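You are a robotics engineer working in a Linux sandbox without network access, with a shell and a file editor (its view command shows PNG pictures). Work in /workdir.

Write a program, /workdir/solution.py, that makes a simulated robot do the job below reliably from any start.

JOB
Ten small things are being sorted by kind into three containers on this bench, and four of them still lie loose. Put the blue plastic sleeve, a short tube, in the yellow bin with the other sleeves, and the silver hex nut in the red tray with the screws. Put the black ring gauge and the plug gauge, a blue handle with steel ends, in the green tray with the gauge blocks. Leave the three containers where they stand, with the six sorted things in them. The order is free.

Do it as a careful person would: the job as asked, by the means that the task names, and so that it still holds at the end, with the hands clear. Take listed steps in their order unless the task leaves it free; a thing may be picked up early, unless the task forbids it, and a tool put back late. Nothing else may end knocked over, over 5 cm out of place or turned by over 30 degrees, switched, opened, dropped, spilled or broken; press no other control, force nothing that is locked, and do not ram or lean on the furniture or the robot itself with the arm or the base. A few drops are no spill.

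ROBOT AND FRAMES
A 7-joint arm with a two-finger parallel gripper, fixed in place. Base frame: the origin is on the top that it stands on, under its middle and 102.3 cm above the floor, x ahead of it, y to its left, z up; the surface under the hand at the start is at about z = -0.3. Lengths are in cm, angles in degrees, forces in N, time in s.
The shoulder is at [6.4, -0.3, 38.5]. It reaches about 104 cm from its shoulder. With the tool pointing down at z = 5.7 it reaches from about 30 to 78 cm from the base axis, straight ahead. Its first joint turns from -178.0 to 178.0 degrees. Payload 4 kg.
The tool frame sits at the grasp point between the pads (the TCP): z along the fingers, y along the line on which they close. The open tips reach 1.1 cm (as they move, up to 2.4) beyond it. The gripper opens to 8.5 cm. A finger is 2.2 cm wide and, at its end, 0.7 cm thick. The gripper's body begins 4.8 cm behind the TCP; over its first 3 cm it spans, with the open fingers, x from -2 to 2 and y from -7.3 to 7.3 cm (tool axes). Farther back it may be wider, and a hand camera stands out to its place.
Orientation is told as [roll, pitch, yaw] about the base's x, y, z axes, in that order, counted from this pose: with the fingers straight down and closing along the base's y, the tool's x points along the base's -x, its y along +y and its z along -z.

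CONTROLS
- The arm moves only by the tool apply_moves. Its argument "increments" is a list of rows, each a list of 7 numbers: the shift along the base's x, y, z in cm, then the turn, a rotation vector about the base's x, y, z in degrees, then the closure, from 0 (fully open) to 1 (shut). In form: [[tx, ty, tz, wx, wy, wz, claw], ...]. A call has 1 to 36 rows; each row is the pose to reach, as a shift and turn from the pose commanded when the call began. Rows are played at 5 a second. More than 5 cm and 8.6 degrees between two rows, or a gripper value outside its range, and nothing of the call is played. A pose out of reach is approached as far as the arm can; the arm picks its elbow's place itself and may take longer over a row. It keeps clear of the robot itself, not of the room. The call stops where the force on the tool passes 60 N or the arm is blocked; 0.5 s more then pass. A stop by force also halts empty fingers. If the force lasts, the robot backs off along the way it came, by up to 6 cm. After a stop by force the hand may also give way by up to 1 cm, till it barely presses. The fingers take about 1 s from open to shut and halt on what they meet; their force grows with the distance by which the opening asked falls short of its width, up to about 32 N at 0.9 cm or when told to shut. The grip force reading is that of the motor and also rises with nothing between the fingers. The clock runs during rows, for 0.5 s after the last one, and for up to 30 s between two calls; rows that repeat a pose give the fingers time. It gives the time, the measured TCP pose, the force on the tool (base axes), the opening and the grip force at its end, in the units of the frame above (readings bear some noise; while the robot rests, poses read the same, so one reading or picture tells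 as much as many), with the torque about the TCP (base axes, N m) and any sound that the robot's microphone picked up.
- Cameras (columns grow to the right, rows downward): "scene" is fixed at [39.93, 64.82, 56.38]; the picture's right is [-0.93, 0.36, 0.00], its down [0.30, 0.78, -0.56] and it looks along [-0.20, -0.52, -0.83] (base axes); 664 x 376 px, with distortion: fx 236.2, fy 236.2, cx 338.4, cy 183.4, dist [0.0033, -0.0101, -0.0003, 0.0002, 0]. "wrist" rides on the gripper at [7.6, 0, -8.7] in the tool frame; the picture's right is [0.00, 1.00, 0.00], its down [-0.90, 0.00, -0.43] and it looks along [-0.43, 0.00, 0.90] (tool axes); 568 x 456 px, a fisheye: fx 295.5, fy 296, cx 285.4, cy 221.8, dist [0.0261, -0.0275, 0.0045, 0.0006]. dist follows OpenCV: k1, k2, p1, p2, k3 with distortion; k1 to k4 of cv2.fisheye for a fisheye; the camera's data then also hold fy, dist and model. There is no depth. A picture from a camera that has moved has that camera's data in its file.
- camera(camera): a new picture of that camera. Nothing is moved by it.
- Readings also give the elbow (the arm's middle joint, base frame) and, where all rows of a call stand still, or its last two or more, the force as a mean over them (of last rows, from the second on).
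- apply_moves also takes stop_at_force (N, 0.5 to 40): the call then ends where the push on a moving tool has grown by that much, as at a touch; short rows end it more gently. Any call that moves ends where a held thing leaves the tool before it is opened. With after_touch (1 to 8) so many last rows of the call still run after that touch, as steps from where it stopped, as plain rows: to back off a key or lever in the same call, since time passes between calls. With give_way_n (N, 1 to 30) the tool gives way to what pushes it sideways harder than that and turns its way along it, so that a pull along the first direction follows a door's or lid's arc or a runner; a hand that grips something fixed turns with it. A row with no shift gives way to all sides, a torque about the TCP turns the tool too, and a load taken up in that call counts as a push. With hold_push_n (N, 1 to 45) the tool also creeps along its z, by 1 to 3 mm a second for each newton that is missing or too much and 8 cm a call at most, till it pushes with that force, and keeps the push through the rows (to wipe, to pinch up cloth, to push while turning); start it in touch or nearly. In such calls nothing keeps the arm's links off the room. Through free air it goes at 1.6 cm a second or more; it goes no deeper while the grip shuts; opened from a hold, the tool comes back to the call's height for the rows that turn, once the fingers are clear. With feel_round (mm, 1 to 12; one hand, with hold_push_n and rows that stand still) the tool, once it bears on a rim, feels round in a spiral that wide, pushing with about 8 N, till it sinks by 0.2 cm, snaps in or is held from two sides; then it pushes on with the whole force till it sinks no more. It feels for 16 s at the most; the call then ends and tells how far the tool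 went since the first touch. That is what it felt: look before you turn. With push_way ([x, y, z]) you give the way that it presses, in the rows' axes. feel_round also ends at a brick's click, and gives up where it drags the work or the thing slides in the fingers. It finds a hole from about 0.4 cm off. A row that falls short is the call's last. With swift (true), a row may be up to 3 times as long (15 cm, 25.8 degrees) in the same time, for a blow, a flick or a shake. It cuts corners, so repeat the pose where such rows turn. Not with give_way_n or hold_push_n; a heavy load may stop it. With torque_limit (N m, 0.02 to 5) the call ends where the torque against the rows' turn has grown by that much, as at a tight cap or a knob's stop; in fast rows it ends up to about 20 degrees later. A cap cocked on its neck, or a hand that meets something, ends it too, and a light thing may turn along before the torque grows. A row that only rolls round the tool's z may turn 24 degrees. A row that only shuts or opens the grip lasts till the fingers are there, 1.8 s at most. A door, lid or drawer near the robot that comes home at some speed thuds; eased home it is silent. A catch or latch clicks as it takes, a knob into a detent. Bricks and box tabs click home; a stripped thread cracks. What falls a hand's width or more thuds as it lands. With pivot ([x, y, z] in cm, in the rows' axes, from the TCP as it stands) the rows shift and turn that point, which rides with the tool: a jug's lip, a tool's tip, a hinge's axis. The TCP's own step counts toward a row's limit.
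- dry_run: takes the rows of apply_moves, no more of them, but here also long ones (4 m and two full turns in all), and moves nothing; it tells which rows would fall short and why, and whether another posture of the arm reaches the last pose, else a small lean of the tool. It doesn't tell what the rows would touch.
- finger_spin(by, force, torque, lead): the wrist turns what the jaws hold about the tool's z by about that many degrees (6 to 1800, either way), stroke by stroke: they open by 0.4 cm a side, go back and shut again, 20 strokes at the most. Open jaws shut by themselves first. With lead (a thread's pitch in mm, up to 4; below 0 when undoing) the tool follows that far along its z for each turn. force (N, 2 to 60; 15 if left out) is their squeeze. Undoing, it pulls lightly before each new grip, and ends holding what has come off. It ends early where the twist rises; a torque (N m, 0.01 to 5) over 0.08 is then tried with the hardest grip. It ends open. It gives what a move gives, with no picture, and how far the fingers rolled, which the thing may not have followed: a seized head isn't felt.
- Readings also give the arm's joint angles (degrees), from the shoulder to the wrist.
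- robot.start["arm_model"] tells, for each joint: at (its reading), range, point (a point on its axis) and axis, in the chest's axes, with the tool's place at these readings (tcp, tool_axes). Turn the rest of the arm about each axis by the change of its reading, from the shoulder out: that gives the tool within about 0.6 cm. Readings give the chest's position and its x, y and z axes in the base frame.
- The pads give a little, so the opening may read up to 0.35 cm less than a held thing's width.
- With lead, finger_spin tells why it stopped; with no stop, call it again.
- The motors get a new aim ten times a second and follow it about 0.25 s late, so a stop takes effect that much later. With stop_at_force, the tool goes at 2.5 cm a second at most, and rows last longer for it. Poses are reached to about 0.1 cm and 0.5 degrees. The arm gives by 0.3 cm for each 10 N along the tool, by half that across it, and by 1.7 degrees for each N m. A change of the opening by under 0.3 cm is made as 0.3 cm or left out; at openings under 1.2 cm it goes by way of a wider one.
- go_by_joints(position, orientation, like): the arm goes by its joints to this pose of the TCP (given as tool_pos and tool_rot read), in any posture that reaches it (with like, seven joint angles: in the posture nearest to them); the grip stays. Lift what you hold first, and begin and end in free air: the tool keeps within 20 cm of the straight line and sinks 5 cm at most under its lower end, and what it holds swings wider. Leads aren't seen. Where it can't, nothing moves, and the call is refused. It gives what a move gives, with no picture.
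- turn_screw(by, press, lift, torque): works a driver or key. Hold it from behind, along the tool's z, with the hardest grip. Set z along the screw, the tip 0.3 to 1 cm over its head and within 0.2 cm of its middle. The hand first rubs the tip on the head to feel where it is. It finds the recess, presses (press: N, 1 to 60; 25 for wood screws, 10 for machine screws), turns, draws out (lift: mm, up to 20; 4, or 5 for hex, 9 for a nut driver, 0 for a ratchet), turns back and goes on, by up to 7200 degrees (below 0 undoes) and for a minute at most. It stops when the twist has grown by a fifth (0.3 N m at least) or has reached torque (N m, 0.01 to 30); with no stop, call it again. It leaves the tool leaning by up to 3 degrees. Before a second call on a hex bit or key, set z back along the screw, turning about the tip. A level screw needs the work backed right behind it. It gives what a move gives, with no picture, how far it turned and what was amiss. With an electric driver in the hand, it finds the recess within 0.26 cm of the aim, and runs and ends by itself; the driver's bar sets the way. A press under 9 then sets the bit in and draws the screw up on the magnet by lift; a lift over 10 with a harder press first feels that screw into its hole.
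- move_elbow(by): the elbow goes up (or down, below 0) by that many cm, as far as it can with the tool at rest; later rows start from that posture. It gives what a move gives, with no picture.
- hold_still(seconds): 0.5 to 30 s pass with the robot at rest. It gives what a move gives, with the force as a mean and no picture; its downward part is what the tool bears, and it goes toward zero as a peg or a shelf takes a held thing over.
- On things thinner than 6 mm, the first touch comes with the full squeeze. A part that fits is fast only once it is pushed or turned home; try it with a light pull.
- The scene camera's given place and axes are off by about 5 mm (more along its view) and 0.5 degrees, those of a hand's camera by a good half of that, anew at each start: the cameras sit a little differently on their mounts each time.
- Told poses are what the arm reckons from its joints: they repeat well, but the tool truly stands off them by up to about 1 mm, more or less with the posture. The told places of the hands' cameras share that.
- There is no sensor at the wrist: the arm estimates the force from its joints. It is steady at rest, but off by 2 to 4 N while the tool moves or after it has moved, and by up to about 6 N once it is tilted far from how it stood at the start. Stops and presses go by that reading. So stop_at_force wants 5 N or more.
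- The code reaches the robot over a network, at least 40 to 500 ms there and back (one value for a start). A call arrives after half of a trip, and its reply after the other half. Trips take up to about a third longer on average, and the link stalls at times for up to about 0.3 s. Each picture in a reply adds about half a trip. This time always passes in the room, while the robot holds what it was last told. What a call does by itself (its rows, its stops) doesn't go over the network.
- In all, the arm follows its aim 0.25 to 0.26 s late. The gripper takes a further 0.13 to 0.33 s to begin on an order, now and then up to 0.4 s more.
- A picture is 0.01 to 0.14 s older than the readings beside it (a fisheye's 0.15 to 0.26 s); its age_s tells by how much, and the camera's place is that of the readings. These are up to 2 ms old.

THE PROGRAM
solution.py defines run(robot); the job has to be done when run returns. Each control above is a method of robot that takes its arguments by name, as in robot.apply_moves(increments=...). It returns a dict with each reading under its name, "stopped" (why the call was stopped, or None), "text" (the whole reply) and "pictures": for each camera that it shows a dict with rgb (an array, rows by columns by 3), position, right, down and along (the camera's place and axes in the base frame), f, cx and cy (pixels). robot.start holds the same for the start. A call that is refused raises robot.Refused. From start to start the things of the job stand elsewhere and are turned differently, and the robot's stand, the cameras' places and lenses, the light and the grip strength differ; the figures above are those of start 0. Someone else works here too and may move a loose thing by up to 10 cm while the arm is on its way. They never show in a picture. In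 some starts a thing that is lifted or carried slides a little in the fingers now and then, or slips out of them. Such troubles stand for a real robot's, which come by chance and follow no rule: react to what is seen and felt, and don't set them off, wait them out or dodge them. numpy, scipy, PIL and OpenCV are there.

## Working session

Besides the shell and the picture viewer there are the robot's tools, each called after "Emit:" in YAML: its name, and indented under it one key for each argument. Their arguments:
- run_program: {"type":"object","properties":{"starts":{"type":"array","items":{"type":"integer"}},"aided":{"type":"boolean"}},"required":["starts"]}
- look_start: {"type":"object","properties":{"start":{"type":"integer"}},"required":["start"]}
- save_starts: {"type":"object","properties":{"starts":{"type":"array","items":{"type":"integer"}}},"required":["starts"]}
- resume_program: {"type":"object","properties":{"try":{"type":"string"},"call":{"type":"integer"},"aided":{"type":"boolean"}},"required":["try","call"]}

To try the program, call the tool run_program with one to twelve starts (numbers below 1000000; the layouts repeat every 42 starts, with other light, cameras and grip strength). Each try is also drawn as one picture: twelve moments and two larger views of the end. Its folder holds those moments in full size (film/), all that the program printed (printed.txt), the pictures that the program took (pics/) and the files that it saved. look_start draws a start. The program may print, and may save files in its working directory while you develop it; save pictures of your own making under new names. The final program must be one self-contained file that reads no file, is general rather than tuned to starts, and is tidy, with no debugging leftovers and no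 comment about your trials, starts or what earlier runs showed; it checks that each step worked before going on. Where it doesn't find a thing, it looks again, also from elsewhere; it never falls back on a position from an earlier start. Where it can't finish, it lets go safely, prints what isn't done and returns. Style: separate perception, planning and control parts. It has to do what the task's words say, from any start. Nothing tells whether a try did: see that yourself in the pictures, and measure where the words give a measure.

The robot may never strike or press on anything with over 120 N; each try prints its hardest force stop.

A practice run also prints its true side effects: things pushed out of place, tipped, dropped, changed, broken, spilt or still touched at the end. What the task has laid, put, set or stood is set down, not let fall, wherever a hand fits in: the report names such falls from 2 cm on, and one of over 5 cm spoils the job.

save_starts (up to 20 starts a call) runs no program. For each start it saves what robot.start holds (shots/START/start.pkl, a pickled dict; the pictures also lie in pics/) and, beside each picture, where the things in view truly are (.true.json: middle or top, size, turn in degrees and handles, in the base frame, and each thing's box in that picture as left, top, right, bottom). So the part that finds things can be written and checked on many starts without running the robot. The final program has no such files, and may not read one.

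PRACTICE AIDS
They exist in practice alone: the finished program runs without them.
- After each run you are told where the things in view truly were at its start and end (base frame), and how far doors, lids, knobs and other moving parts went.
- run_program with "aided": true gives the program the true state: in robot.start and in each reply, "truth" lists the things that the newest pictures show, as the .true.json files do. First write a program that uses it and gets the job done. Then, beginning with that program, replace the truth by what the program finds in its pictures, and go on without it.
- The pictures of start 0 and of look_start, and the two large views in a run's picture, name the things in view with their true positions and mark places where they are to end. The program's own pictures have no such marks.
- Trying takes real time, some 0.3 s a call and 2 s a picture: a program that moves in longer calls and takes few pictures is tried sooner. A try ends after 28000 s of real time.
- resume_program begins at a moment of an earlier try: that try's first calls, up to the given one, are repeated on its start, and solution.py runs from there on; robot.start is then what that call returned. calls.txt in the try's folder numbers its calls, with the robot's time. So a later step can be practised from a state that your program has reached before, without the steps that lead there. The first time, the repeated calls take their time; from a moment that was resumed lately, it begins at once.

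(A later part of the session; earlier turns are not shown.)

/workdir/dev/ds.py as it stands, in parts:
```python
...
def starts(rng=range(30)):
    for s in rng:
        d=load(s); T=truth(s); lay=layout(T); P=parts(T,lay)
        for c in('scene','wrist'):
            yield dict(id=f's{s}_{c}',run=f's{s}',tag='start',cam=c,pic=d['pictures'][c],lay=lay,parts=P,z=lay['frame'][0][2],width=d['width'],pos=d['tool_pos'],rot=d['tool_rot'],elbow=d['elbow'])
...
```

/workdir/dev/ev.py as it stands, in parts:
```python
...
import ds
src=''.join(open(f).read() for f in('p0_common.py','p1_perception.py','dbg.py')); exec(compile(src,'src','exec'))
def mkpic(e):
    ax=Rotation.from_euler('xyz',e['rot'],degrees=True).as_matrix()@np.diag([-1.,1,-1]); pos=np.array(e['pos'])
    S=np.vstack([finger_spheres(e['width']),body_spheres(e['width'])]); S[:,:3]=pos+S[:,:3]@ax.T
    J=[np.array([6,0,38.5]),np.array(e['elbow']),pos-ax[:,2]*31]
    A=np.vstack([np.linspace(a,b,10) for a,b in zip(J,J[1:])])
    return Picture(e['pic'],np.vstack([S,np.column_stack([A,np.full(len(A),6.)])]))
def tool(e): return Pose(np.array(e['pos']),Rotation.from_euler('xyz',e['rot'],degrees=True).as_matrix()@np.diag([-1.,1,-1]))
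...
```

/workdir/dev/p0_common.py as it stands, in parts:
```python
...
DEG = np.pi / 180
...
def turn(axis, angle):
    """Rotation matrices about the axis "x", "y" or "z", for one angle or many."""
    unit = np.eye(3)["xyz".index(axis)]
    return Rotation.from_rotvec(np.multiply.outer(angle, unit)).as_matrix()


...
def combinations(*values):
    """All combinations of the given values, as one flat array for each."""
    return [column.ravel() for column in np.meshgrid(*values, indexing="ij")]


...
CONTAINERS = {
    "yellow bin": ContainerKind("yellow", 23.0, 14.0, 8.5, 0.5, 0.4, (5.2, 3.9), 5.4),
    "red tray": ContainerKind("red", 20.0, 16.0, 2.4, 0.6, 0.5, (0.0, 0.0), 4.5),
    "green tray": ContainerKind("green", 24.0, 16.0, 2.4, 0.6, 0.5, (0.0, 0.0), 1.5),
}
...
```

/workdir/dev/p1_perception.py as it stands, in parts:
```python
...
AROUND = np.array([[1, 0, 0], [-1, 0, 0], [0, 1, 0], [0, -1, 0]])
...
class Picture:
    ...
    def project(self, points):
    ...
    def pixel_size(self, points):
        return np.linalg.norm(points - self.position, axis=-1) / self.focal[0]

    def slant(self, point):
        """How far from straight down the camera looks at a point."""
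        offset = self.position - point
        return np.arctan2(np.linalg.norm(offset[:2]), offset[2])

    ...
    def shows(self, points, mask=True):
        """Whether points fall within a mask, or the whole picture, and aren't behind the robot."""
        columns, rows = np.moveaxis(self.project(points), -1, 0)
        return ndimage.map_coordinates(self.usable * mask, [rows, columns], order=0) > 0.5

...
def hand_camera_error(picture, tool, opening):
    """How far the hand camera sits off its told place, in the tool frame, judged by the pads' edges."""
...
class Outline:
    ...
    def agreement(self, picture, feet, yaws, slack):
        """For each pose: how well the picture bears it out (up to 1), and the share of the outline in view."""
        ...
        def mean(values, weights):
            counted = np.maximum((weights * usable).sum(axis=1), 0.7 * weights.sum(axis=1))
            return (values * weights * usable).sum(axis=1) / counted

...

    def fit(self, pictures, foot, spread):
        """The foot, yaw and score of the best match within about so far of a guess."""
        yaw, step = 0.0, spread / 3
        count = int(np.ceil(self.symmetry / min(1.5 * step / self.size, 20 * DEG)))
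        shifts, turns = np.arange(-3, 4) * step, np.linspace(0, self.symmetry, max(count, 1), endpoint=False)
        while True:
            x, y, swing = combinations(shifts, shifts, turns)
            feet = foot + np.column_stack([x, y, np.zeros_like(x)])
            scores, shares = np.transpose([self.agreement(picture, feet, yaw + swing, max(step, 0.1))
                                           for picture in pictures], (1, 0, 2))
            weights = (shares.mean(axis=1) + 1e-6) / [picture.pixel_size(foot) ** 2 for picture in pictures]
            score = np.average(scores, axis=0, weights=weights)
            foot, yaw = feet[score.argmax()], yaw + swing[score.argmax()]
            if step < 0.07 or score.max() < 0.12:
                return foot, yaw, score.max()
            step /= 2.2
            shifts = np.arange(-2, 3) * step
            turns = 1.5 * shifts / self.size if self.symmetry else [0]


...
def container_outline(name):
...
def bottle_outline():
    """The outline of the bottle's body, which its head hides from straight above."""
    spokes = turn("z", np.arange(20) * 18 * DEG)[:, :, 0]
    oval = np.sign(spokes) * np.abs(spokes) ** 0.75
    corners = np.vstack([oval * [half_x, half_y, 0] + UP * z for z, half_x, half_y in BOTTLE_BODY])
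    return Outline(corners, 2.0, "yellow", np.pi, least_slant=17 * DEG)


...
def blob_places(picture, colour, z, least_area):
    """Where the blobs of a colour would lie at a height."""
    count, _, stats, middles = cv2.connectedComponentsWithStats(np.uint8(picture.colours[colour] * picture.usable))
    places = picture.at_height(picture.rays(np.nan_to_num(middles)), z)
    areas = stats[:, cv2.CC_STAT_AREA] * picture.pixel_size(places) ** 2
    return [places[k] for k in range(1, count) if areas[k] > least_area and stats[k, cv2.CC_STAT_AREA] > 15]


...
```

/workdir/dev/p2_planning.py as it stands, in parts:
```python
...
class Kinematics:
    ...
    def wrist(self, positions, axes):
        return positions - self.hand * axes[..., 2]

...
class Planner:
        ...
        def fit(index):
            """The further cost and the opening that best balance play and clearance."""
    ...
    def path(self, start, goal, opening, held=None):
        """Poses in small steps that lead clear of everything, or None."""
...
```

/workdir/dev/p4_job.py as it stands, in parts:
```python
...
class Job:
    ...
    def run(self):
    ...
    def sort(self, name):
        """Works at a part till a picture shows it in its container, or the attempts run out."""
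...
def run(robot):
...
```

```bash
cd /workdir/runs; for s in 42 43; do echo == $s; grep -E "match|SURVEY|PIC" 008_start$s/dbg.txt | head -24 | cut -c1-200; done; for s in 44 45; do echo == $s; cut -c1-190 008_start$s/dbg.txt | grep -v "saw" | tail -32; done
```

```text
== 42
   PIC 0 scene
   match yellow [([71.4, 30.3], 0.39), ([37.4, 27.6], 0.9), ([60.6, 55.4], 0.18)]
   match red [([7.6, 28.6], 0.94)]
   match green [([29.4, -0.1], 0.63)]
   match yellow [([117.5, -7.2], 0.29), ([-25.6, -64.4], 0.27), ([66.4, 34.4], 0.11), ([48.1, 57.4], 0.57)]
   PIC 1 wrist
   match yellow [([83.9, 7.1], 0.34), ([38.7, 27.3], 0.59)]
   match red [([7.7, 28.6], 0.65)]
   match green [([31.2, -0.2], 0.41)]
   match yellow [([48.1, 57.4], 0.39), ([49.4, 56.4], 0.32), ([69.0, 3.7], 0.07)]
SURVEY [32.5  3.5  8. ] 0.6108652381980153
   PIC 2 wrist
   match yellow [([38.7, 27.2], 0.49)]
   match red [([9.4, 28.5], 0.5)]
   match green [([31.2, -0.3], 0.41)]
   match yellow [([49.4, 57.1], 0.35)]
SURVEY [38.7 27.2  0. ] 0.0
   PIC 3 wrist
   match yellow [([71.9, 10.2], 0.19), ([37.1, 27.0], 0.42)]
   match red [([9.1, 28.6], 0.51)]
   match green [([30.5, -0.1], 0.43)]
   match yellow [([49.1, 57.2], 0.35), ([65.0, 12.0], 0.03), ([37.0, 23.9], 0.11)]
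SURVEY [38.1 26.7  8. ] 0.6108652381980153
   PIC 4 wrist
== 43
   PIC 0 scene
   match yellow [([-76.9, 41.5], 0.51), ([27.0, -32.4], 0.95), ([60.0, -33.8], 0.17), ([85.5, -56.1], 0.17)]
   match red [([29.6, -2.4], 0.59), ([117.4, -29.7], 0.32)]
   match green [([-0.4, -22.7], 0.82)]
   match yellow [([-72.1, 32.8], 0.9), ([55.7, -45.5], 0.55), ([86.2, -46.6], 0.34), ([-23.3, -83.0], 0.09)]
   PIC 1 wrist
   match yellow [([7.2, -79.2], 0.29), ([61.3, -52.4], 0.12), ([27.6, -33.5], 0.62)]
   match red [([30.8, -4.1], 0.64)]
   match green [([0.4, -24.1], 0.48)]
   match yellow [([-72.3, 32.9], 0.9), ([55.6, -46.2], 0.43), ([87.0, -46.7], 0.35), ([10.0, -63.7], 0.07)]
SURVEY [  9.  -29.5   8. ] 0.6108652381980153
   PIC 2 wrist
   match yellow [([27.3, -33.5], 0.54), ([59.5, -54.0], 0.19)]
   match red [([30.3, -4.2], 0.54)]
   match green [([0.3, -24.3], 0.46)]
   match yellow [([-72.3, 32.9], 0.9), ([55.5, -46.1], 0.45), ([86.8, -46.7], 0.35), ([55.0, -46.1], 0.39)]
SURVEY [  2.5 -27.4   8. ] 0.6108652381980153
   PIC 3 wrist
   match yellow [([27.1, -33.6], 0.51), ([-97.4, 69.4], 0.31)]
   match red [([30.2, -4.2], 0.5)]
   match green [([0.5, -24.3], 0.41)]
   match yellow [([-71.6, 32.6], 0.71), ([55.6, -46.2], 0.45), ([86.9, -46.7], 0.35), ([-75.5, 37.5], 0.66)]
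SURVEY [ 10.3 -51.7   0. ] 0.0
   PIC 4 wrist
== 44
   match red [([-27.8, 36.8], 0.35), ([29.7, -43.8], 0.84)]
   match green [([65.3, -47.2], 0.69)]
   match yellow [([36.1, 5.3], 0.4)]
SURVEY [ 29.7 -43.8   0. ] 0.0
   mv t=23.6 n=7 [26.47, -37.83, 34.69] err [ 0.05 -0.01  0.02] F [0.5, -0.2, -0.9] w 8.53/8.50 ff 0 [-55, 16, 9, 99, -4, 60, 4]  
   PIC 5 wrist
   match yellow [([50.6, -23.0], 0.54)]
   match red [([29.6, -43.9], 0.84)]
   match green [([65.5, -47.5], 0.54)]
   match yellow [([36.1, 5.3], 0.4)]
SURVEY [ 65.5 -47.5   0. ] 0.0
   mv t=28.3 n=10 [60.09, -43.24, 34.66] err [-0.02  0.01 -0.01] F [-0.8, -0.9, 0.9] w 8.53/8.50 ff 0 [-38, 57, 4, 25, -4, 93, 1]  
   PIC 6 wrist
   match yellow [([96.7, -26.3], 0.41), ([50.8, -23.0], 0.58)]
   match red [([29.6, -43.9], 0.82)]
   match green [([65.4, -47.6], 0.59)]
   match yellow [([36.1, 5.3], 0.4), ([87.4, -26.4], 0.1)]
   mv t=33.0 n=9 [66.41, -38.01, 7.44] err [ 0.07 -0.05  0.02] F [-1.1, 0.0, 1.0] w 8.53/8.50 ff 1 [-32, 78, 3, 29, -3, 73, 1]  
   mv t=35.5 n=2 [66.32, -38.05, 7.39] err [-0.09 -0.04 -0.05] F [-1.1, 0.2, 0.6] w 0.00/0.00 ff 33 [-32, 78, 3, 29, -3, 73, 1]  
   mv t=37.7 n=7 [66.46, -37.94, 4.36] err [0.12 0.02 0.44] F [-2.8, 1.6, 6.0] w 0.00/0.00 ff 34 [-32, 81, 3, 27, -3, 72, 1] G 
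   mv t=39.5 n=30 [66.49, -37.95, 4.36] err [0.15 0.01 4.44] F [-0.3, -0.2, 1.1] w 0.00/0.00 ff 33 [-32, 81, 3, 28, -3, 72, 1] G ["stopped in row 6: the force on the tool changed by as much 
   mv t=40.9 n=3 [66.3, -37.87, 9.27] err [-0.19  0.08 -0.09] F [-1.2, -1.9, -2.0] w 0.00/0.00 ff 34 [-32, 76, 3, 29, -3, 75, 1]  
   match yellow [([95.9, -27.3], 0.41), ([50.7, -24.3], 0.27)]
   match red [([30.2, -44.1], 0.38)]
   match green [([64.7, -47.5], 0.4)]
   match yellow [([37.0, 6.5], 0.24), ([82.8, -28.5], 0.12), ([50.4, -30.4], 0.13)]
SCENE z 1.94 bottles tall (64.2 -47.8 y45 13.6x20.0) (49.9 -26.0 y76 16.6x16.3) (38.2 6.4 y30 7.7x12.4) true [([36.9, 5.8, 13.1], 135.0, -0.4)]
LOOK sleeve [ 37.5 -14.9   1.9] True 0.86
   mv t=48.7 n=27 [30.28, -14.36, 19.12] err [ 0.03 -0.06  0.09] F [0.3, -0.8, 0.2] w 0.00/0.00 ff 34 [-50, 20, -10, 137, -19, 23, 33]  
   mv t=51.1 n=2 [30.28, -14.36, 19.13] err [0.   0.   0.01] F [0.3, -0.8, 0.1] w 8.53/8.50 ff 0 [-50, 20, -10, 137, -19, 23, 33]  
   PIC 7 wrist
ERR sleeve [-0.23 -0.78  2.39] 0 False 0
== 45
   match red [([30.2, 30.1], 0.85)]
   match green [([30.2, -6.4], 0.64)]
   match yellow [([79.0, 28.1], 0.68), ([61.1, -15.8], 0.04)]
SURVEY [30.2 -6.4  0. ] 0.0
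   mv t=18.4 n=7 [29.48, -6.25, 35.44] err [-0.12  0.06 -0.04] F [-0.1, -0.9, -0.9] w 8.52/8.50 ff 0 [37, -4, 50, 120, 3, 68, -4]  
   PIC 4 wrist
   match yellow [([53.3, 10.8], 0.83)]
   match red [([30.2, 30.0], 0.81)]
   match green [([30.2, -6.4], 0.7)]
   match yellow [([79.0, 28.1], 0.68)]
SURVEY [42.2 39.9  0. ] 0.0
   mv t=23.6 n=13 [37.79, 34.98, 34.9] err [0.08 0.09 0.06] F [-0.3, 0.3, -0.2] w 8.52/8.50 ff 0 [65, 22, 25, 91, -11, 64, 10]  
   PIC 5 wrist
   match yellow [([87.2, 31.7], 0.21), ([52.3, 11.4], 0.58)]
   match red [([30.3, 30.0], 0.89)]
   match green [([30.2, -6.4], 0.7)]
   match yellow [([79.9, 28.0], 0.57), ([79.9, 28.1], 0.57), ([65.7, -32.1], 0.02)]
   mv t=28.4 n=9 [35.07, 49.4, 7.39] err [-0.05 -0.06 -0.03] F [0.8, 0.0, 0.6] w 8.52/8.50 ff 0 [67, 58, 14, 79, -17, 46, 12]  
   mv t=30.8 n=2 [35.07, 49.4, 7.38] err [ 0.    0.   -0.01] F [0.7, -0.1, 0.4] w 0.00/0.00 ff 19 [67, 58, 14, 79, -17, 45, 12]  
   mv t=33.1 n=7 [35.13, 49.52, 3.95] err [0.01 0.06 0.03] F [-1.3, -0.2, 1.4] w 0.00/0.00 ff 19 [67, 62, 14, 78, -19, 42, 13] G 
   mv t=35.0 n=27 [35.15, 49.59, 3.79] err [0.03 0.13 3.87] F [-1.9, -0.5, 2.4] w 0.00/0.00 ff 18 [67, 62, 14, 78, -18, 42, 13] G ["stopped in row 5: the force on the tool changed by as much
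   mv t=36.3 n=3 [35.08, 49.44, 8.73] err [-0.07 -0.15 -0.06] F [-0.3, -0.3, 0.3] w 0.00/0.00 ff 19 [67, 57, 15, 79, -17, 46, 12]  
   match yellow [([85.1, 33.1], 0.24), ([53.1, 11.4], 0.44)]
   match red [([30.3, 30.3], 0.45)]
   match green [([30.3, -6.0], 0.43)]
   match yellow [([79.2, 28.4], 0.6), ([79.2, 28.4], 0.6), ([49.6, 18.6], 0.16), ([60.3, -28.0], 0.07)]
SCENE z 1.37 bottles (79.2 28.4 y46 12.2x6.4) tall (32.4 -8.4 y76 21.4x11.7) (50.3 12.1 y66 13.8x18.1) true []
LOOK sleeve [42.1 40.1  1.4] True 0.88
   mv t=39.5 n=6 [38.78, 36.32, 17.85] err [ 0.03 -0.03  0.03] F [-0.8, 1.0, 0.6] w 0.00/0.00 ff 19 [56, 34, 12, 112, -21, 21, 20]  
   mv t=41.9 n=2 [38.79, 36.36, 17.8] err [ 0.01  0.04 -0.05] F [-0.7, 1.0, 0.6] w 8.52/8.50 ff 0 [56, 34, 12, 112, -21, 21, 20]  
   PIC 6 wrist
ERR sleeve [0.09 0.02 1.42] 0 False 0
```

```bash
cd /workdir/dev; cat sheet.py cls.py; ls ../runs/008_start43/pics | head; python - <<'E'
import cv2,glob,numpy as np
rows=[]
for s in (42,43,44,45):
    fs=sorted(glob.glob(f'/workdir/runs/008_start{s}/pics/*wrist.png'))
    rows.append(np.hstack([cv2.resize(cv2.imread(f),(378,304)) for f in fs[1:5]]))
cv2.imwrite('m1.png',np.vstack(rows))
E
```

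```text
import sys,glob,json,cv2,numpy as np,os
d=sys.argv[1]; fs=sorted(glob.glob(f'/workdir/runs/{d}/pics/*_wrist.png'))[1:]
if len(sys.argv)>2: fs=[f for f in fs if int(sys.argv[2])<=int(os.path.basename(f)[:3])<=int(sys.argv[3])]
ims=[]; nc=5 if len(fs)>9 else 3; W,H=(384,308) if nc==5 else (568,456)
for f in fs:
    a=cv2.resize(cv2.imread(f),(W,H),interpolation=cv2.INTER_AREA); cv2.putText(a,os.path.basename(f)[:3],(5,20),0,.7,(255,255,255),2); ims.append(a)
while len(ims)%nc: ims.append(ims[0]*0)
cv2.imwrite('/workdir/dev/m1.png',np.vstack([np.hstack(ims[i:i+nc]) for i in range(0,len(ims),nc)]))
from ds import *
import sys
def classes(rgb):
    h,s,v=cv2.split(cv2.cvtColor(cv2.GaussianBlur(rgb.astype(np.float32)/255,(0,0),.7),cv2.COLOR_RGB2HSV)); c=s*v
    near=lambda m,w:np.abs((h-m+180)%360-180)<w
    return dict(yellow=near(47,13)&(s+1.6*c>1.05),red=near(0,17)&(c>.1)&(s>.2),green=near(135,42)&(c>.06)&(s>.2),blue=near(218,20)&(c>.1)&(s>.25))
COL=dict(yellow=(255,255,0),red=(255,0,0),green=(0,255,0),blue=(0,80,255))
ims=[]
E=[e for e in runs('00[56]*') if e['tag'] in('over yellow bin',)]
for e in E[:8]:
    rgb=e['pic']['rgb']; o=(rgb*.35).astype(np.uint8)
    for k,m in classes(rgb).items(): o[m]=COL[k]
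    ims.append(cv2.resize(np.hstack([rgb,o])[:400],None,fx=.75,fy=.75,interpolation=cv2.INTER_AREA))
cv2.imwrite('m1.png',np.vstack([np.hstack(ims[i:i+2]) for i in range(0,8,2)])[...,::-1])
000_scene.json
000_scene.png
000_wrist.json
000_wrist.png
004_scene.json
004_scene.png
005_wrist.json
005_wrist.png
008_wrist.json
008_wrist.png
```

View /workdir/dev/m1.png

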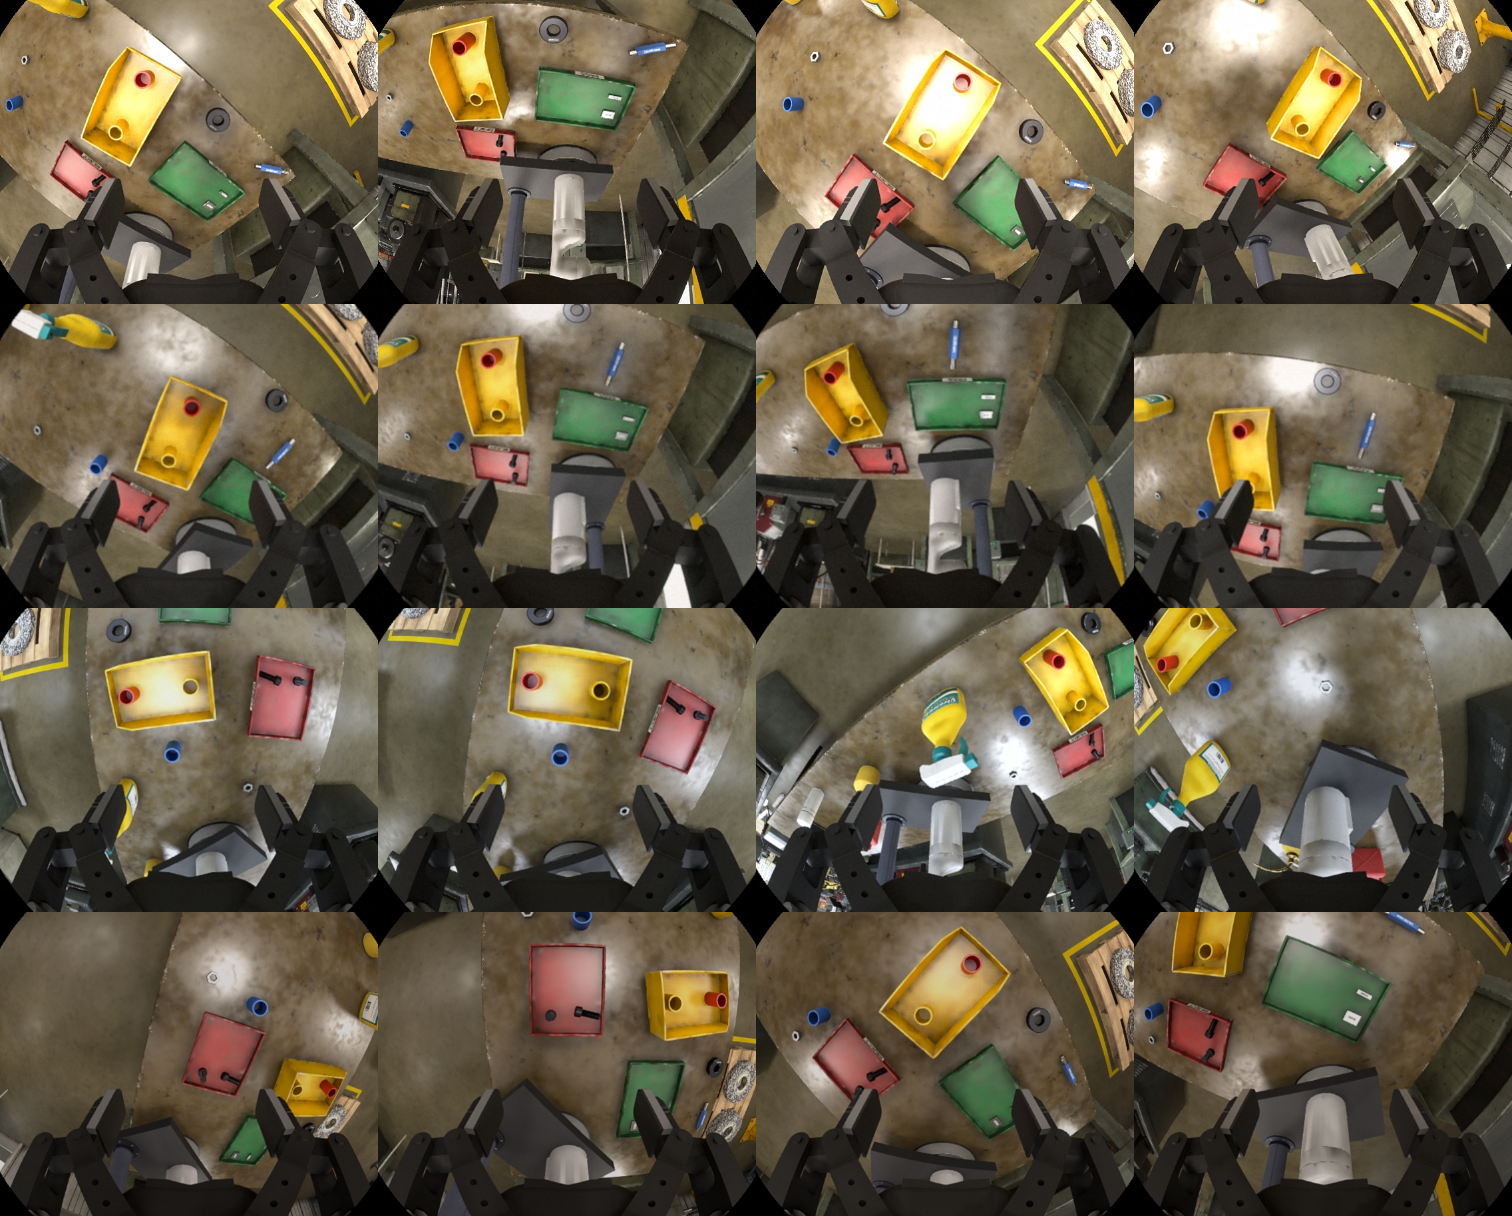

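```bash
cd /workdir/dev; cat > t8.py <<'E'
exec(open('ev.py').read())
from cam import loadpic
import json
log=lambda *a:0
for s in (42,43,44,45,46,47,49):
    r='008_start%d'%s
    E=list(ds.run(r)); e0=E[1]
    err=hand_camera_error(mkpic(e0),tool(e0),e0['width'])
    print(r,'z',e0['z'],'err',err.round(2))
    for e in E[:5]:
        if e['cam']=='wrist': e['pic']['position']=e['pic']['position']+tool(e).axes@err
        p=mkpic(e); out=[]
        for n in CONTAINERS:
            f,y=e['lay'][n]
            for z in (0,e['z']):
                ft,yw,sc=container_outline(n).fit([p],np.array([*f[:2],z]),6)
                out.append('%s %.2f'%((ft-f)[:2].round(1),sc))
        print('  ',e['cam'],*out,sep=' | ')
E
python t8.py
```

```text
008_start42 z -0.7 err [-0.3  -0.13  0.57]
   | scene | [-1.   0.1] 0.91 | [-0.9 -0.2] 0.91 | [-0.8 -0.1] 0.94 | [-0.9 -0.3] 0.94 | [-0.9  0.1] 0.63 | [-0.8 -0.4] 0.71
   | wrist | [ 0.3 -0.2] 0.68 | [ 0.3 -0.1] 0.84 | [ 0.9 -0.2] 0.65 | [0.3 0. ] 0.74 | [1. 0.] 0.49 | [0.2 0.1] 0.60
   | wrist | [ 0.3 -0.6] 0.60 | [ 0.3 -0.2] 0.81 | [ 1.1 -0.8] 0.57 | [ 0.1 -0.2] 0.70 | [ 1.1 -0.1] 0.45 | [0.2 0.1] 0.60
   | wrist | [-1.2 -0.5] 0.49 | [-1.1 -0.3] 0.70 | [0.5 0.1] 0.66 | [0.2 0.2] 0.77 | [0.3 0.2] 0.63 | [ 0.1 -0. ] 0.73
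   | wrist | [0.  0.4] 0.72 | [0.1 0.1] 0.84 | [0.5 0.3] 0.66 | [0.2 0.1] 0.79 | [0.3 1.1] 0.55 | [0.1 0.1] 0.69
008_start43 z -0.9 err [-0.17  0.4  -0.13]
   | scene | [-0.2  0.7] 0.95 | [-0.3  0.9] 0.96 | [-0.4  0.8] 0.60 | [-0.4  1.6] 0.61 | [-0.3  0.8] 0.82 | [-0.9  1.4] 0.84
   | wrist | [ 0.4 -0.4] 0.70 | [ 0.3 -0.2] 0.92 | [ 0.7 -0.8] 0.64 | [ 0.4 -0.1] 0.75 | [ 0.4 -0.7] 0.60 | [ 0.1 -0.1] 0.71
   | wrist | [-0.1 -0.5] 0.73 | [ 0.2 -0.3] 0.90 | [ 0.  -1.1] 0.66 | [ 0.3 -0.2] 0.78 | [ 0.1 -1.1] 0.48 | [ 0.3 -0.2] 0.71
   | wrist | [-0.5 -0.8] 0.68 | [ 0.1 -0.5] 0.89 | [-0.2 -1.5] 0.52 | [ 0.3 -0.5] 0.70 | [-0.3 -1.5] 0.45 | [ 0.1 -0.3] 0.66
   | wrist | [-0.1 -0.4] 0.81 | [ 0.2 -0.3] 0.89 | [ 0.1 -1.2] 0.54 | [ 0.4 -0.3] 0.60 | [ 0.1 -1.1] 0.54 | [ 0.3 -0.2] 0.68
008_start44 z -0.4 err [-0.04 -0.03  0.01]
   | scene | [ 0.7 -2.5] 0.83 | [ 0.7 -2.3] 0.89 | [ 0.  -0.2] 0.93 | [-0.  -0.1] 0.97 | [-0.5  0.3] 0.83 | [-0.4  0.3] 0.88
   | wrist | [ 0.9 -2.5] 0.52 | [ 0.9 -2.6] 0.58 | [ 0.1 -0.1] 0.83 | [-0.  -0.2] 0.87 | [-0.3 -0. ] 0.47 | [-0.3 -0.1] 0.50
   | wrist | [ 0.5 -3.5] 0.54 | [ 0.4 -3.4] 0.71 | [0.2 0. ] 0.77 | [ 0.  -0.2] 0.84 | [-0.2 -0. ] 0.54 | [-0.2 -0.2] 0.56
   | wrist | [ 1.1 -2. ] 0.85 | [ 1.1 -2.2] 0.92 | [0.2 0.2] 0.84 | [-0.1 -0.2] 0.85 | [-0.1 -0.1] 0.60 | [-0.1 -0.5] 0.62
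   | wrist | [-0.  -2.9] 0.72 | [ 0.3 -2.7] 0.78 | [-0.2 -0. ] 0.34 | [-0.1 -0.1] 0.34 | [-4.  6.] 0.02 | [-2.  6.] 0.02
008_start45 z 0.0 err [-0.17 -0.03  0.24]
   | scene | [-0.5 -0.3] 0.89 | [-0.5 -0.3] 0.89 | [-0.4 -0.1] 0.75 | [-0.4 -0.1] 0.75 | [0.  0.1] 0.57 | [0.  0.1] 0.57
   | wrist | [0.1 0.4] 0.89 | [0.1 0.4] 0.89 | [0.3 0.3] 0.93 | [0.3 0.3] 0.93 | [1.  0.6] 0.66 | [1.  0.6] 0.66
   | wrist | [0.2 0.1] 0.88 | [0.2 0.1] 0.88 | [0.3 0. ] 0.97 | [0.3 0. ] 0.97 | [ 0.4 -0.1] 0.66 | [ 0.4 -0.1] 0.66
   | wrist | [ 0.2 -0.1] 0.83 | [ 0.2 -0.1] 0.83 | [ 0.4 -0.3] 0.69 | [ 0.4 -0.3] 0.69 | [ 0.4 -0.3] 0.67 | [ 0.4 -0.3] 0.67
   | wrist | [ 0.1 -0.3] 0.68 | [ 0.1 -0.3] 0.68 | [ 0.3 -0.5] 0.63 | [ 0.3 -0.5] 0.63 | [ 0.3 -0.3] 0.66 | [ 0.3 -0.3] 0.66
008_start46 z -0.3 err [0.  0.2 0.1]
   | scene | [-1.  -0.7] 0.88 | [-1.  -0.5] 0.90 | [-0.8 -0.3] 0.98 | [-0.9 -0.2] 0.99 | [-1.3 -0.4] 0.78 | [-1.1 -0.3] 0.85
   | wrist | [0.1 0.1] 0.74 | [0.1 0.1] 0.83 | [0.3 0.3] 0.74 | [0.1 0.2] 0.79 | [0.1 0.4] 0.40 | [0.1 0.2] 0.41
   | wrist | [-0.   0.2] 0.77 | [-0.1  0.1] 0.86 | [0.1 0.7] 0.72 | [-0.1  0.3] 0.75 | [0.2 0.8] 0.39 | [0.1 0.5] 0.39
   | wrist | [0.1 0. ] 0.74 | [0.1 0. ] 0.85 | [0.2 0.3] 0.76 | [0.1 0.2] 0.82 | [-0.   0.3] 0.48 | [0.  0.2] 0.50
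   | wrist | [0.1 0. ] 0.87 | [0.2 0.1] 0.89 | [0.2 0.3] 0.98 | [0.2 0.2] 0.98 | [-0.   0.2] 0.85 | [0.1 0.2] 0.89
008_start47 z -0.4 err [-0.07  0.07  0.4 ]
   | scene | [ 0.  -1.1] 0.79 | [ 0.1 -1. ] 0.83 | [ 0.3 -0.7] 0.96 | [ 0.4 -0.7] 0.97 | [-0.1 -0.6] 0.72 | [ 0.2 -0.6] 0.78
   | wrist | [-0.2  0.6] 0.89 | [-0.1  0.5] 0.92 | [0.3 1.1] 0.51 | [0.2 3.6] 0.44 | [-0.1  1.2] 0.60 | [-0.1  0.8] 0.70
   | wrist | [-0.1  0.7] 0.85 | [-0.1  0.6] 0.90 | [0.5 1.4] 0.74 | [0.2 1. ] 0.80 | [0.2 1.4] 0.58 | [0.1 0.8] 0.63
   | wrist | [-0.   0.8] 0.71 | [-0.   0.5] 0.74 | [0.1 0.7] 0.70 | [0.  0.5] 0.77 | [2. 6.] 0.11 | [2. 6.] 0.11
   | wrist | [0.1 0. ] 0.71 | [0.2 0. ] 0.87 | [0.4 0.4] 0.74 | [0.3 0.2] 0.80 | [0.3 0.4] 0.83 | [0.3 0.1] 0.89
008_start49 z -0.6 err [ 0.14 -0.1   0.43]
   | scene | [-0.5 -0.4] 0.90 | [-0.2 -0.1] 0.89 | [-0.1  0.1] 0.96 | [0.1 0.2] 0.99 | [-0.6 -0.6] 0.61 | [-0.2 -0.3] 0.61
   | wrist | [-0.  -0.1] 0.74 | [ 0.  -0.1] 0.91 | [0.3 0.2] 0.64 | [ 0.1 -0. ] 0.81 | [-0.1  8.9] 0.16 | [-0.1  8.7] 0.16
   | wrist | [0.1 0.6] 0.89 | [0.1 0.1] 0.86 | [0.6 0.8] 0.59 | [ 0.2 -0.1] 0.69 | [0.6 1.4] 0.47 | [0.8 0. ] 0.53
   | wrist | [-6.  6.] 0.02 | [-6.  6.] 0.02 | [0.5 0.3] 0.66 | [ 0.2 -0.3] 0.72 | [-6. -6.] 0.00 | [-6. -6.] 0.00
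   | wrist | [-0.1 -0.3] 0.69 | [ 0.  -0.2] 0.91 | [0.7 0.4] 0.57 | [ 0.1 -0.1] 0.76 | [0.4 0.1] 0.47 | [ 0.4 -0.2] 0.50
```

```bash
cd /workdir/dev; cat > t9.py <<'E'
exec(open('ev.py').read())
log=lambda *a:0
ims=[]
for s,k in ((42,2),(42,3),(46,2),(46,3),(49,2),(44,3),(45,4),(43,3)):
    E=list(ds.run('008_start%d'%s)); e0=E[1]
    err=hand_camera_error(mkpic(e0),tool(e0),e0['width']); e=E[k]
    e['pic']['position']=e['pic']['position']+tool(e).axes@err
    p=mkpic(e); f,y=e['lay']['green tray']; ft,yw,sc=container_outline('green tray').fit([p],f,6)
    c=p.project(f).astype(int); rgb=e['pic']['rgb'].copy(); o=rgb.copy(); o[p.colours['green']]=(0,255,0)
    pcs=container_outline('green tray').pieces[0]@turn('z',yw).T+ft
    out=[]
    for im in (rgb,o):
        im=cv2.resize(cv2.getRectSubPix(im,(200,160),(float(c[0]),float(c[1]))),None,fx=2,fy=2,interpolation=cv2.INTER_NEAREST); out.append(im)
    for q in p.project(pcs): cv2.circle(out[1],tuple(((q-c+[100,80])*2).astype(int).tolist()),1,(255,0,255),-1)
    cv2.putText(out[0],'%d %.2f'%(s,sc),(5,20),0,.7,(255,255,255),2)
    ims.append(np.hstack(out))
cv2.imwrite('m1.png',np.vstack([np.hstack(ims[i:i+2]) for i in range(0,8,2)])[...,::-1])
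E
python t9.py
```

```text
(no output)
```

View /workdir/dev/m1.png

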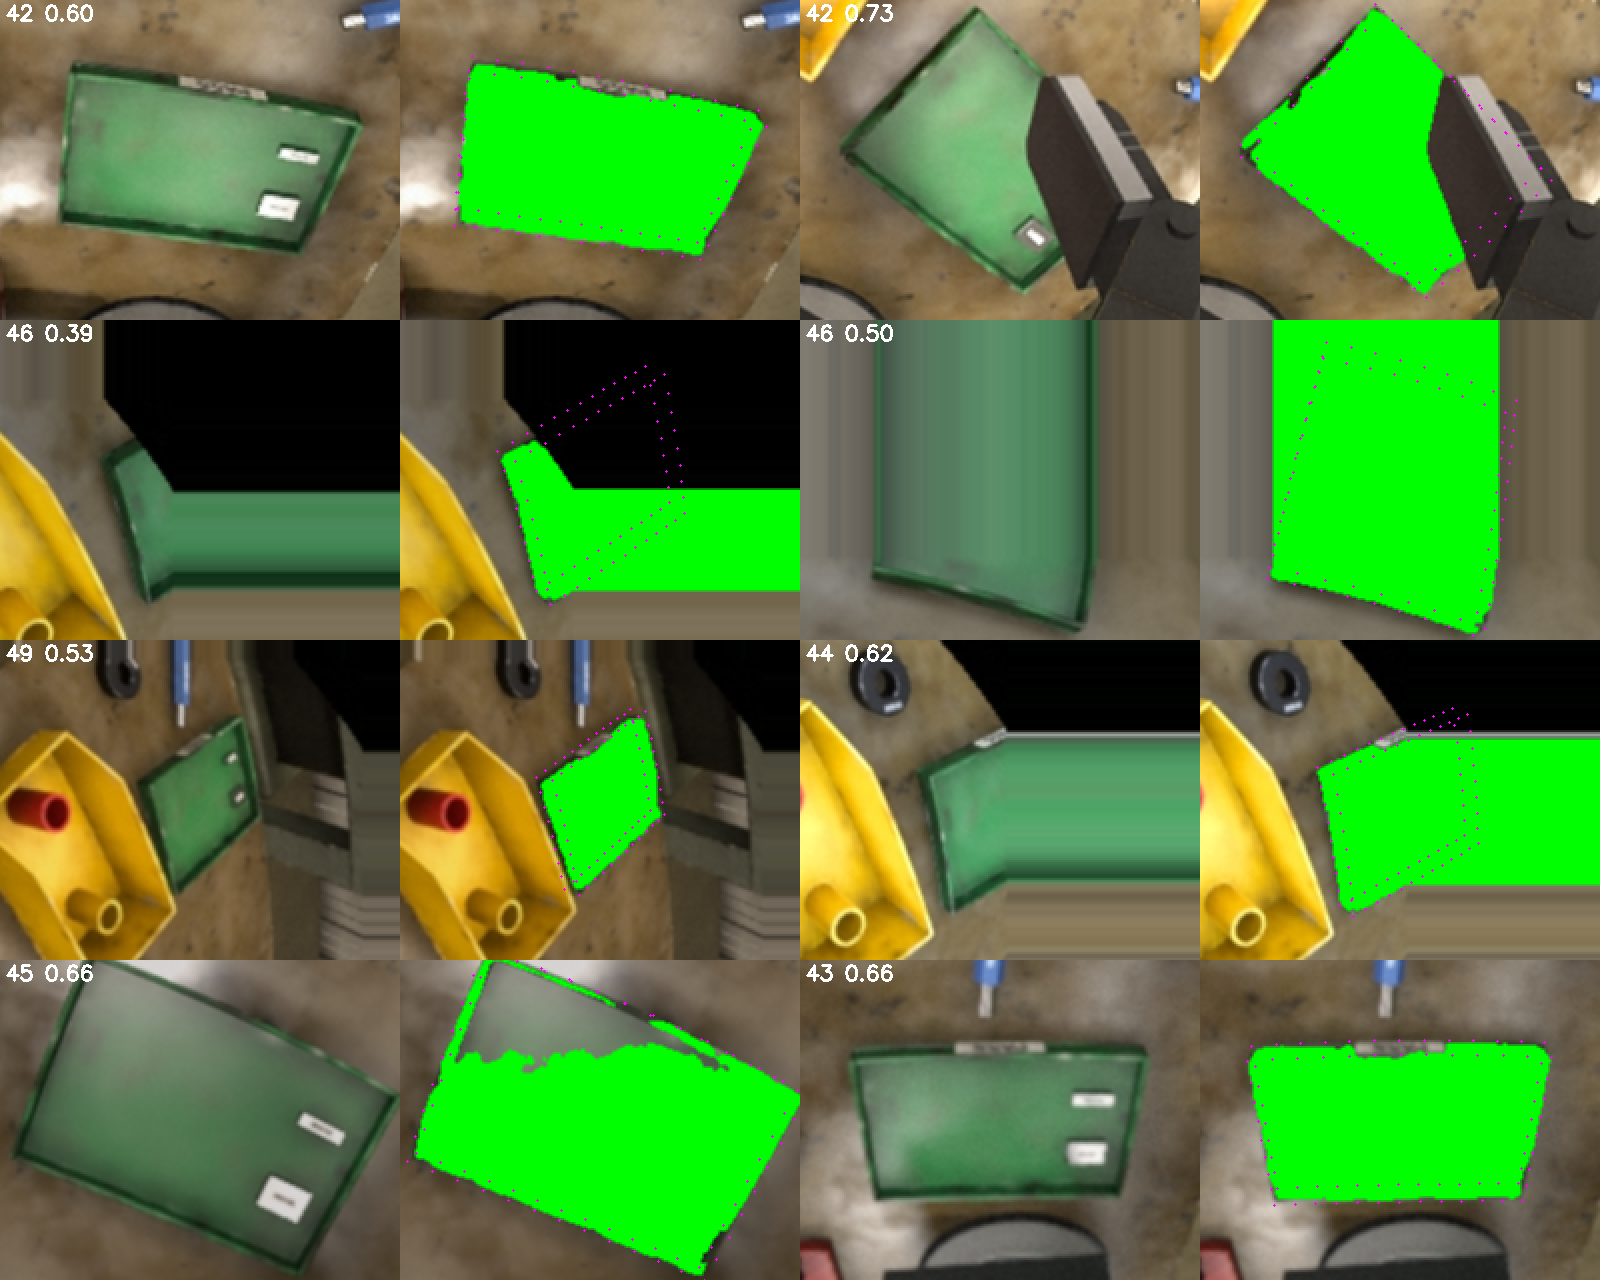

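```bash
cd /workdir/dev; python - <<'E'
import re
s=open('p1_perception.py').read()
old=s[s.index("    def fit(self, pictures, foot, spread):"):s.index("            foot, yaw = feet[score.argmax()]")]
new='''    def support(self, pictures, feet, yaws, slack):
        """For each pose, its agreement with several pictures; the sharper and fuller views count more."""
        scores, shares = np.transpose([self.agreement(picture, feet, yaws, slack) for picture in pictures], (1, 0, 2))
        weights = (shares.mean(axis=1) + 1e-3) ** 2 / [picture.pixel_size(feet[0]) ** 2 for picture in pictures]
        return np.average(scores, axis=0, weights=weights)

    def fit(self, pictures, foot, spread):
        """The foot, yaw and score of the best match within about so far of a guess."""
        yaw, step = 0.0, spread / 3
        count = int(np.ceil(self.symmetry / min(1.5 * step / self.size, 20 * DEG)))
        shifts, turns = np.arange(-3, 4) * step, np.linspace(0, self.symmetry, max(count, 1), endpoint=False)
        while True:
            x, y, swing = combinations(shifts, shifts, turns)
            feet = foot + np.column_stack([x, y, np.zeros_like(x)])
            score = self.support(pictures, feet, yaw + swing, max(step, 0.1))
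'''
s=s.replace(old,new); open('p1_perception.py','w').write(s)
E
cat > t10.py <<'E'
exec(open('ev.py').read())
import glob,os,pickle
from multiprocessing import Pool
log=lambda *a:0
def one(r):
    E=[e for e in ds.run(r) if e['tag'].split()[0] in('first','over','high')][:7]
    s=int(r.split('start')[1]); 
    if r[:3]<'007': E=list(ds.starts([s]))+E[:5]
    e0=E[1]; err=hand_camera_error(mkpic(e0),tool(e0),e0['width']); P=[]; out=[]
    for e in E:
        if e['cam']=='wrist': e['pic']['position']=e['pic']['position']+tool(e).axes@err
        P.append(mkpic(e))
        for dz in (0,1.2,-1.2):
          z=e['z']+dz
          for n in list(CONTAINERS)+['bottle']:
            o=bottle_outline() if n=='bottle' else container_outline(n); h=10 if n=='bottle' else CONTAINERS[n].height/2
            for g in blob_places(P[-1],o.colour,z+h,25 if n=='bottle' else 50):
                if n=='bottle' and np.linalg.norm((g-e['lay']['yellow bin'][0])[:2])<14: continue
                sh=[p for p in P if p.slant(g)>=o.least_slant and p.shows(g+.5*o.size*AROUND).sum()>1]; sh.sort(key=lambda p:p.pixel_size(g))
                if not sh or np.linalg.norm(g)>120: continue
                f,y,sc=o.fit(sh[:4],np.array([*g[:2],z]),.65*o.size)
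                out.append((n,dz,np.linalg.norm((f-e['lay'][n][0])[:2]),len(sh),[o.support(sh[:4],f[None],[y],sl)[0] for sl in(.1,.3,.6,1.2)],e['id'],f.round(0)))
    return out
R=[os.path.basename(r) for r in sorted(glob.glob('/workdir/runs/00[568]*'))]
with Pool(8) as p: O=sum(p.map(one,R),[])
pickle.dump(O,open('R.pkl','wb'))
for n in list(CONTAINERS)+['bottle']:
  for dz in (0,1.2,-1.2):
    T=np.array([o[4] for o in O if o[0]==n and o[1]==dz and o[2]<4.5]); F=np.array([o[4] for o in O if o[0]==n and o[1]==dz and o[2]>4.5]+[[0]*4])
    print(n,dz,len(T),'true min',T.min(0).round(2),'p5',np.percentile(T,5,axis=0).round(2),len(F),'false p90',np.percentile(F,90,axis=0).round(2),'max',F.max(0).round(2))
E
nproc; time OMP_NUM_THREADS=1 python t10.py
```

```text
2
yellow bin 0 114 true min [0.39 0.46 0.57 0.59] p5 [0.57 0.6  0.64 0.68] 128 false p90 [0.39 0.39 0.38 0.34] max [0.55 0.55 0.57 0.57]
yellow bin 1.2 115 true min [0.32 0.37 0.48 0.55] p5 [0.35 0.41 0.51 0.61] 126 false p90 [0.38 0.38 0.36 0.32] max [0.55 0.55 0.55 0.49]
yellow bin -1.2 115 true min [0.26 0.29 0.38 0.49] p5 [0.48 0.51 0.59 0.66] 129 false p90 [0.39 0.39 0.37 0.34] max [0.55 0.55 0.54 0.49]
red tray 0 112 true min [0.49 0.49 0.48 0.46] p5 [0.59 0.62 0.65 0.68] 15 false p90 [0.47 0.47 0.49 0.51] max [0.49 0.49 0.49 0.54]
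red tray 1.2 112 true min [0.37 0.39 0.42 0.52] p5 [0.41 0.45 0.5  0.56] 15 false p90 [0.47 0.47 0.49 0.51] max [0.49 0.49 0.49 0.54]
red tray -1.2 111 true min [0.5  0.57 0.64 0.68] p5 [0.56 0.62 0.68 0.7 ] 16 false p90 [0.48 0.48 0.48 0.51] max [0.49 0.49 0.49 0.53]
green tray 0 107 true min [0.42 0.43 0.47 0.52] p5 [0.52 0.52 0.6  0.62] 3 false p90 [0.2  0.2  0.2  0.19] max [0.2  0.2  0.2  0.19]
green tray 1.2 106 true min [0.33 0.33 0.37 0.45] p5 [0.36 0.37 0.43 0.53] 3 false p90 [0.21 0.21 0.21 0.21] max [0.21 0.21 0.21 0.22]
green tray -1.2 105 true min [0.45 0.45 0.5  0.54] p5 [0.52 0.53 0.58 0.6 ] 5 false p90 [0.83 0.83 0.8  0.75] max [0.92 0.92 0.89 0.83]
bottle 0 54 true min [0.26 0.26 0.27 0.27] p5 [0.3  0.32 0.4  0.42] 112 false p90 [0.39 0.39 0.4  0.4 ] max [0.91 0.91 0.91 0.91]
bottle 1.2 56 true min [0.21 0.22 0.22 0.22] p5 [0.25 0.25 0.28 0.29] 112 false p90 [0.38 0.38 0.39 0.39] max [0.9  0.9  0.9  0.91]
bottle -1.2 55 true min [0.3  0.3  0.31 0.33] p5 [0.42 0.44 0.47 0.47] 115 false p90 [0.4  0.41 0.41 0.42] max [0.91 0.91 0.91 0.92]
real	1m29.258s
user	2m49.862s
sys	0m5.764s
```

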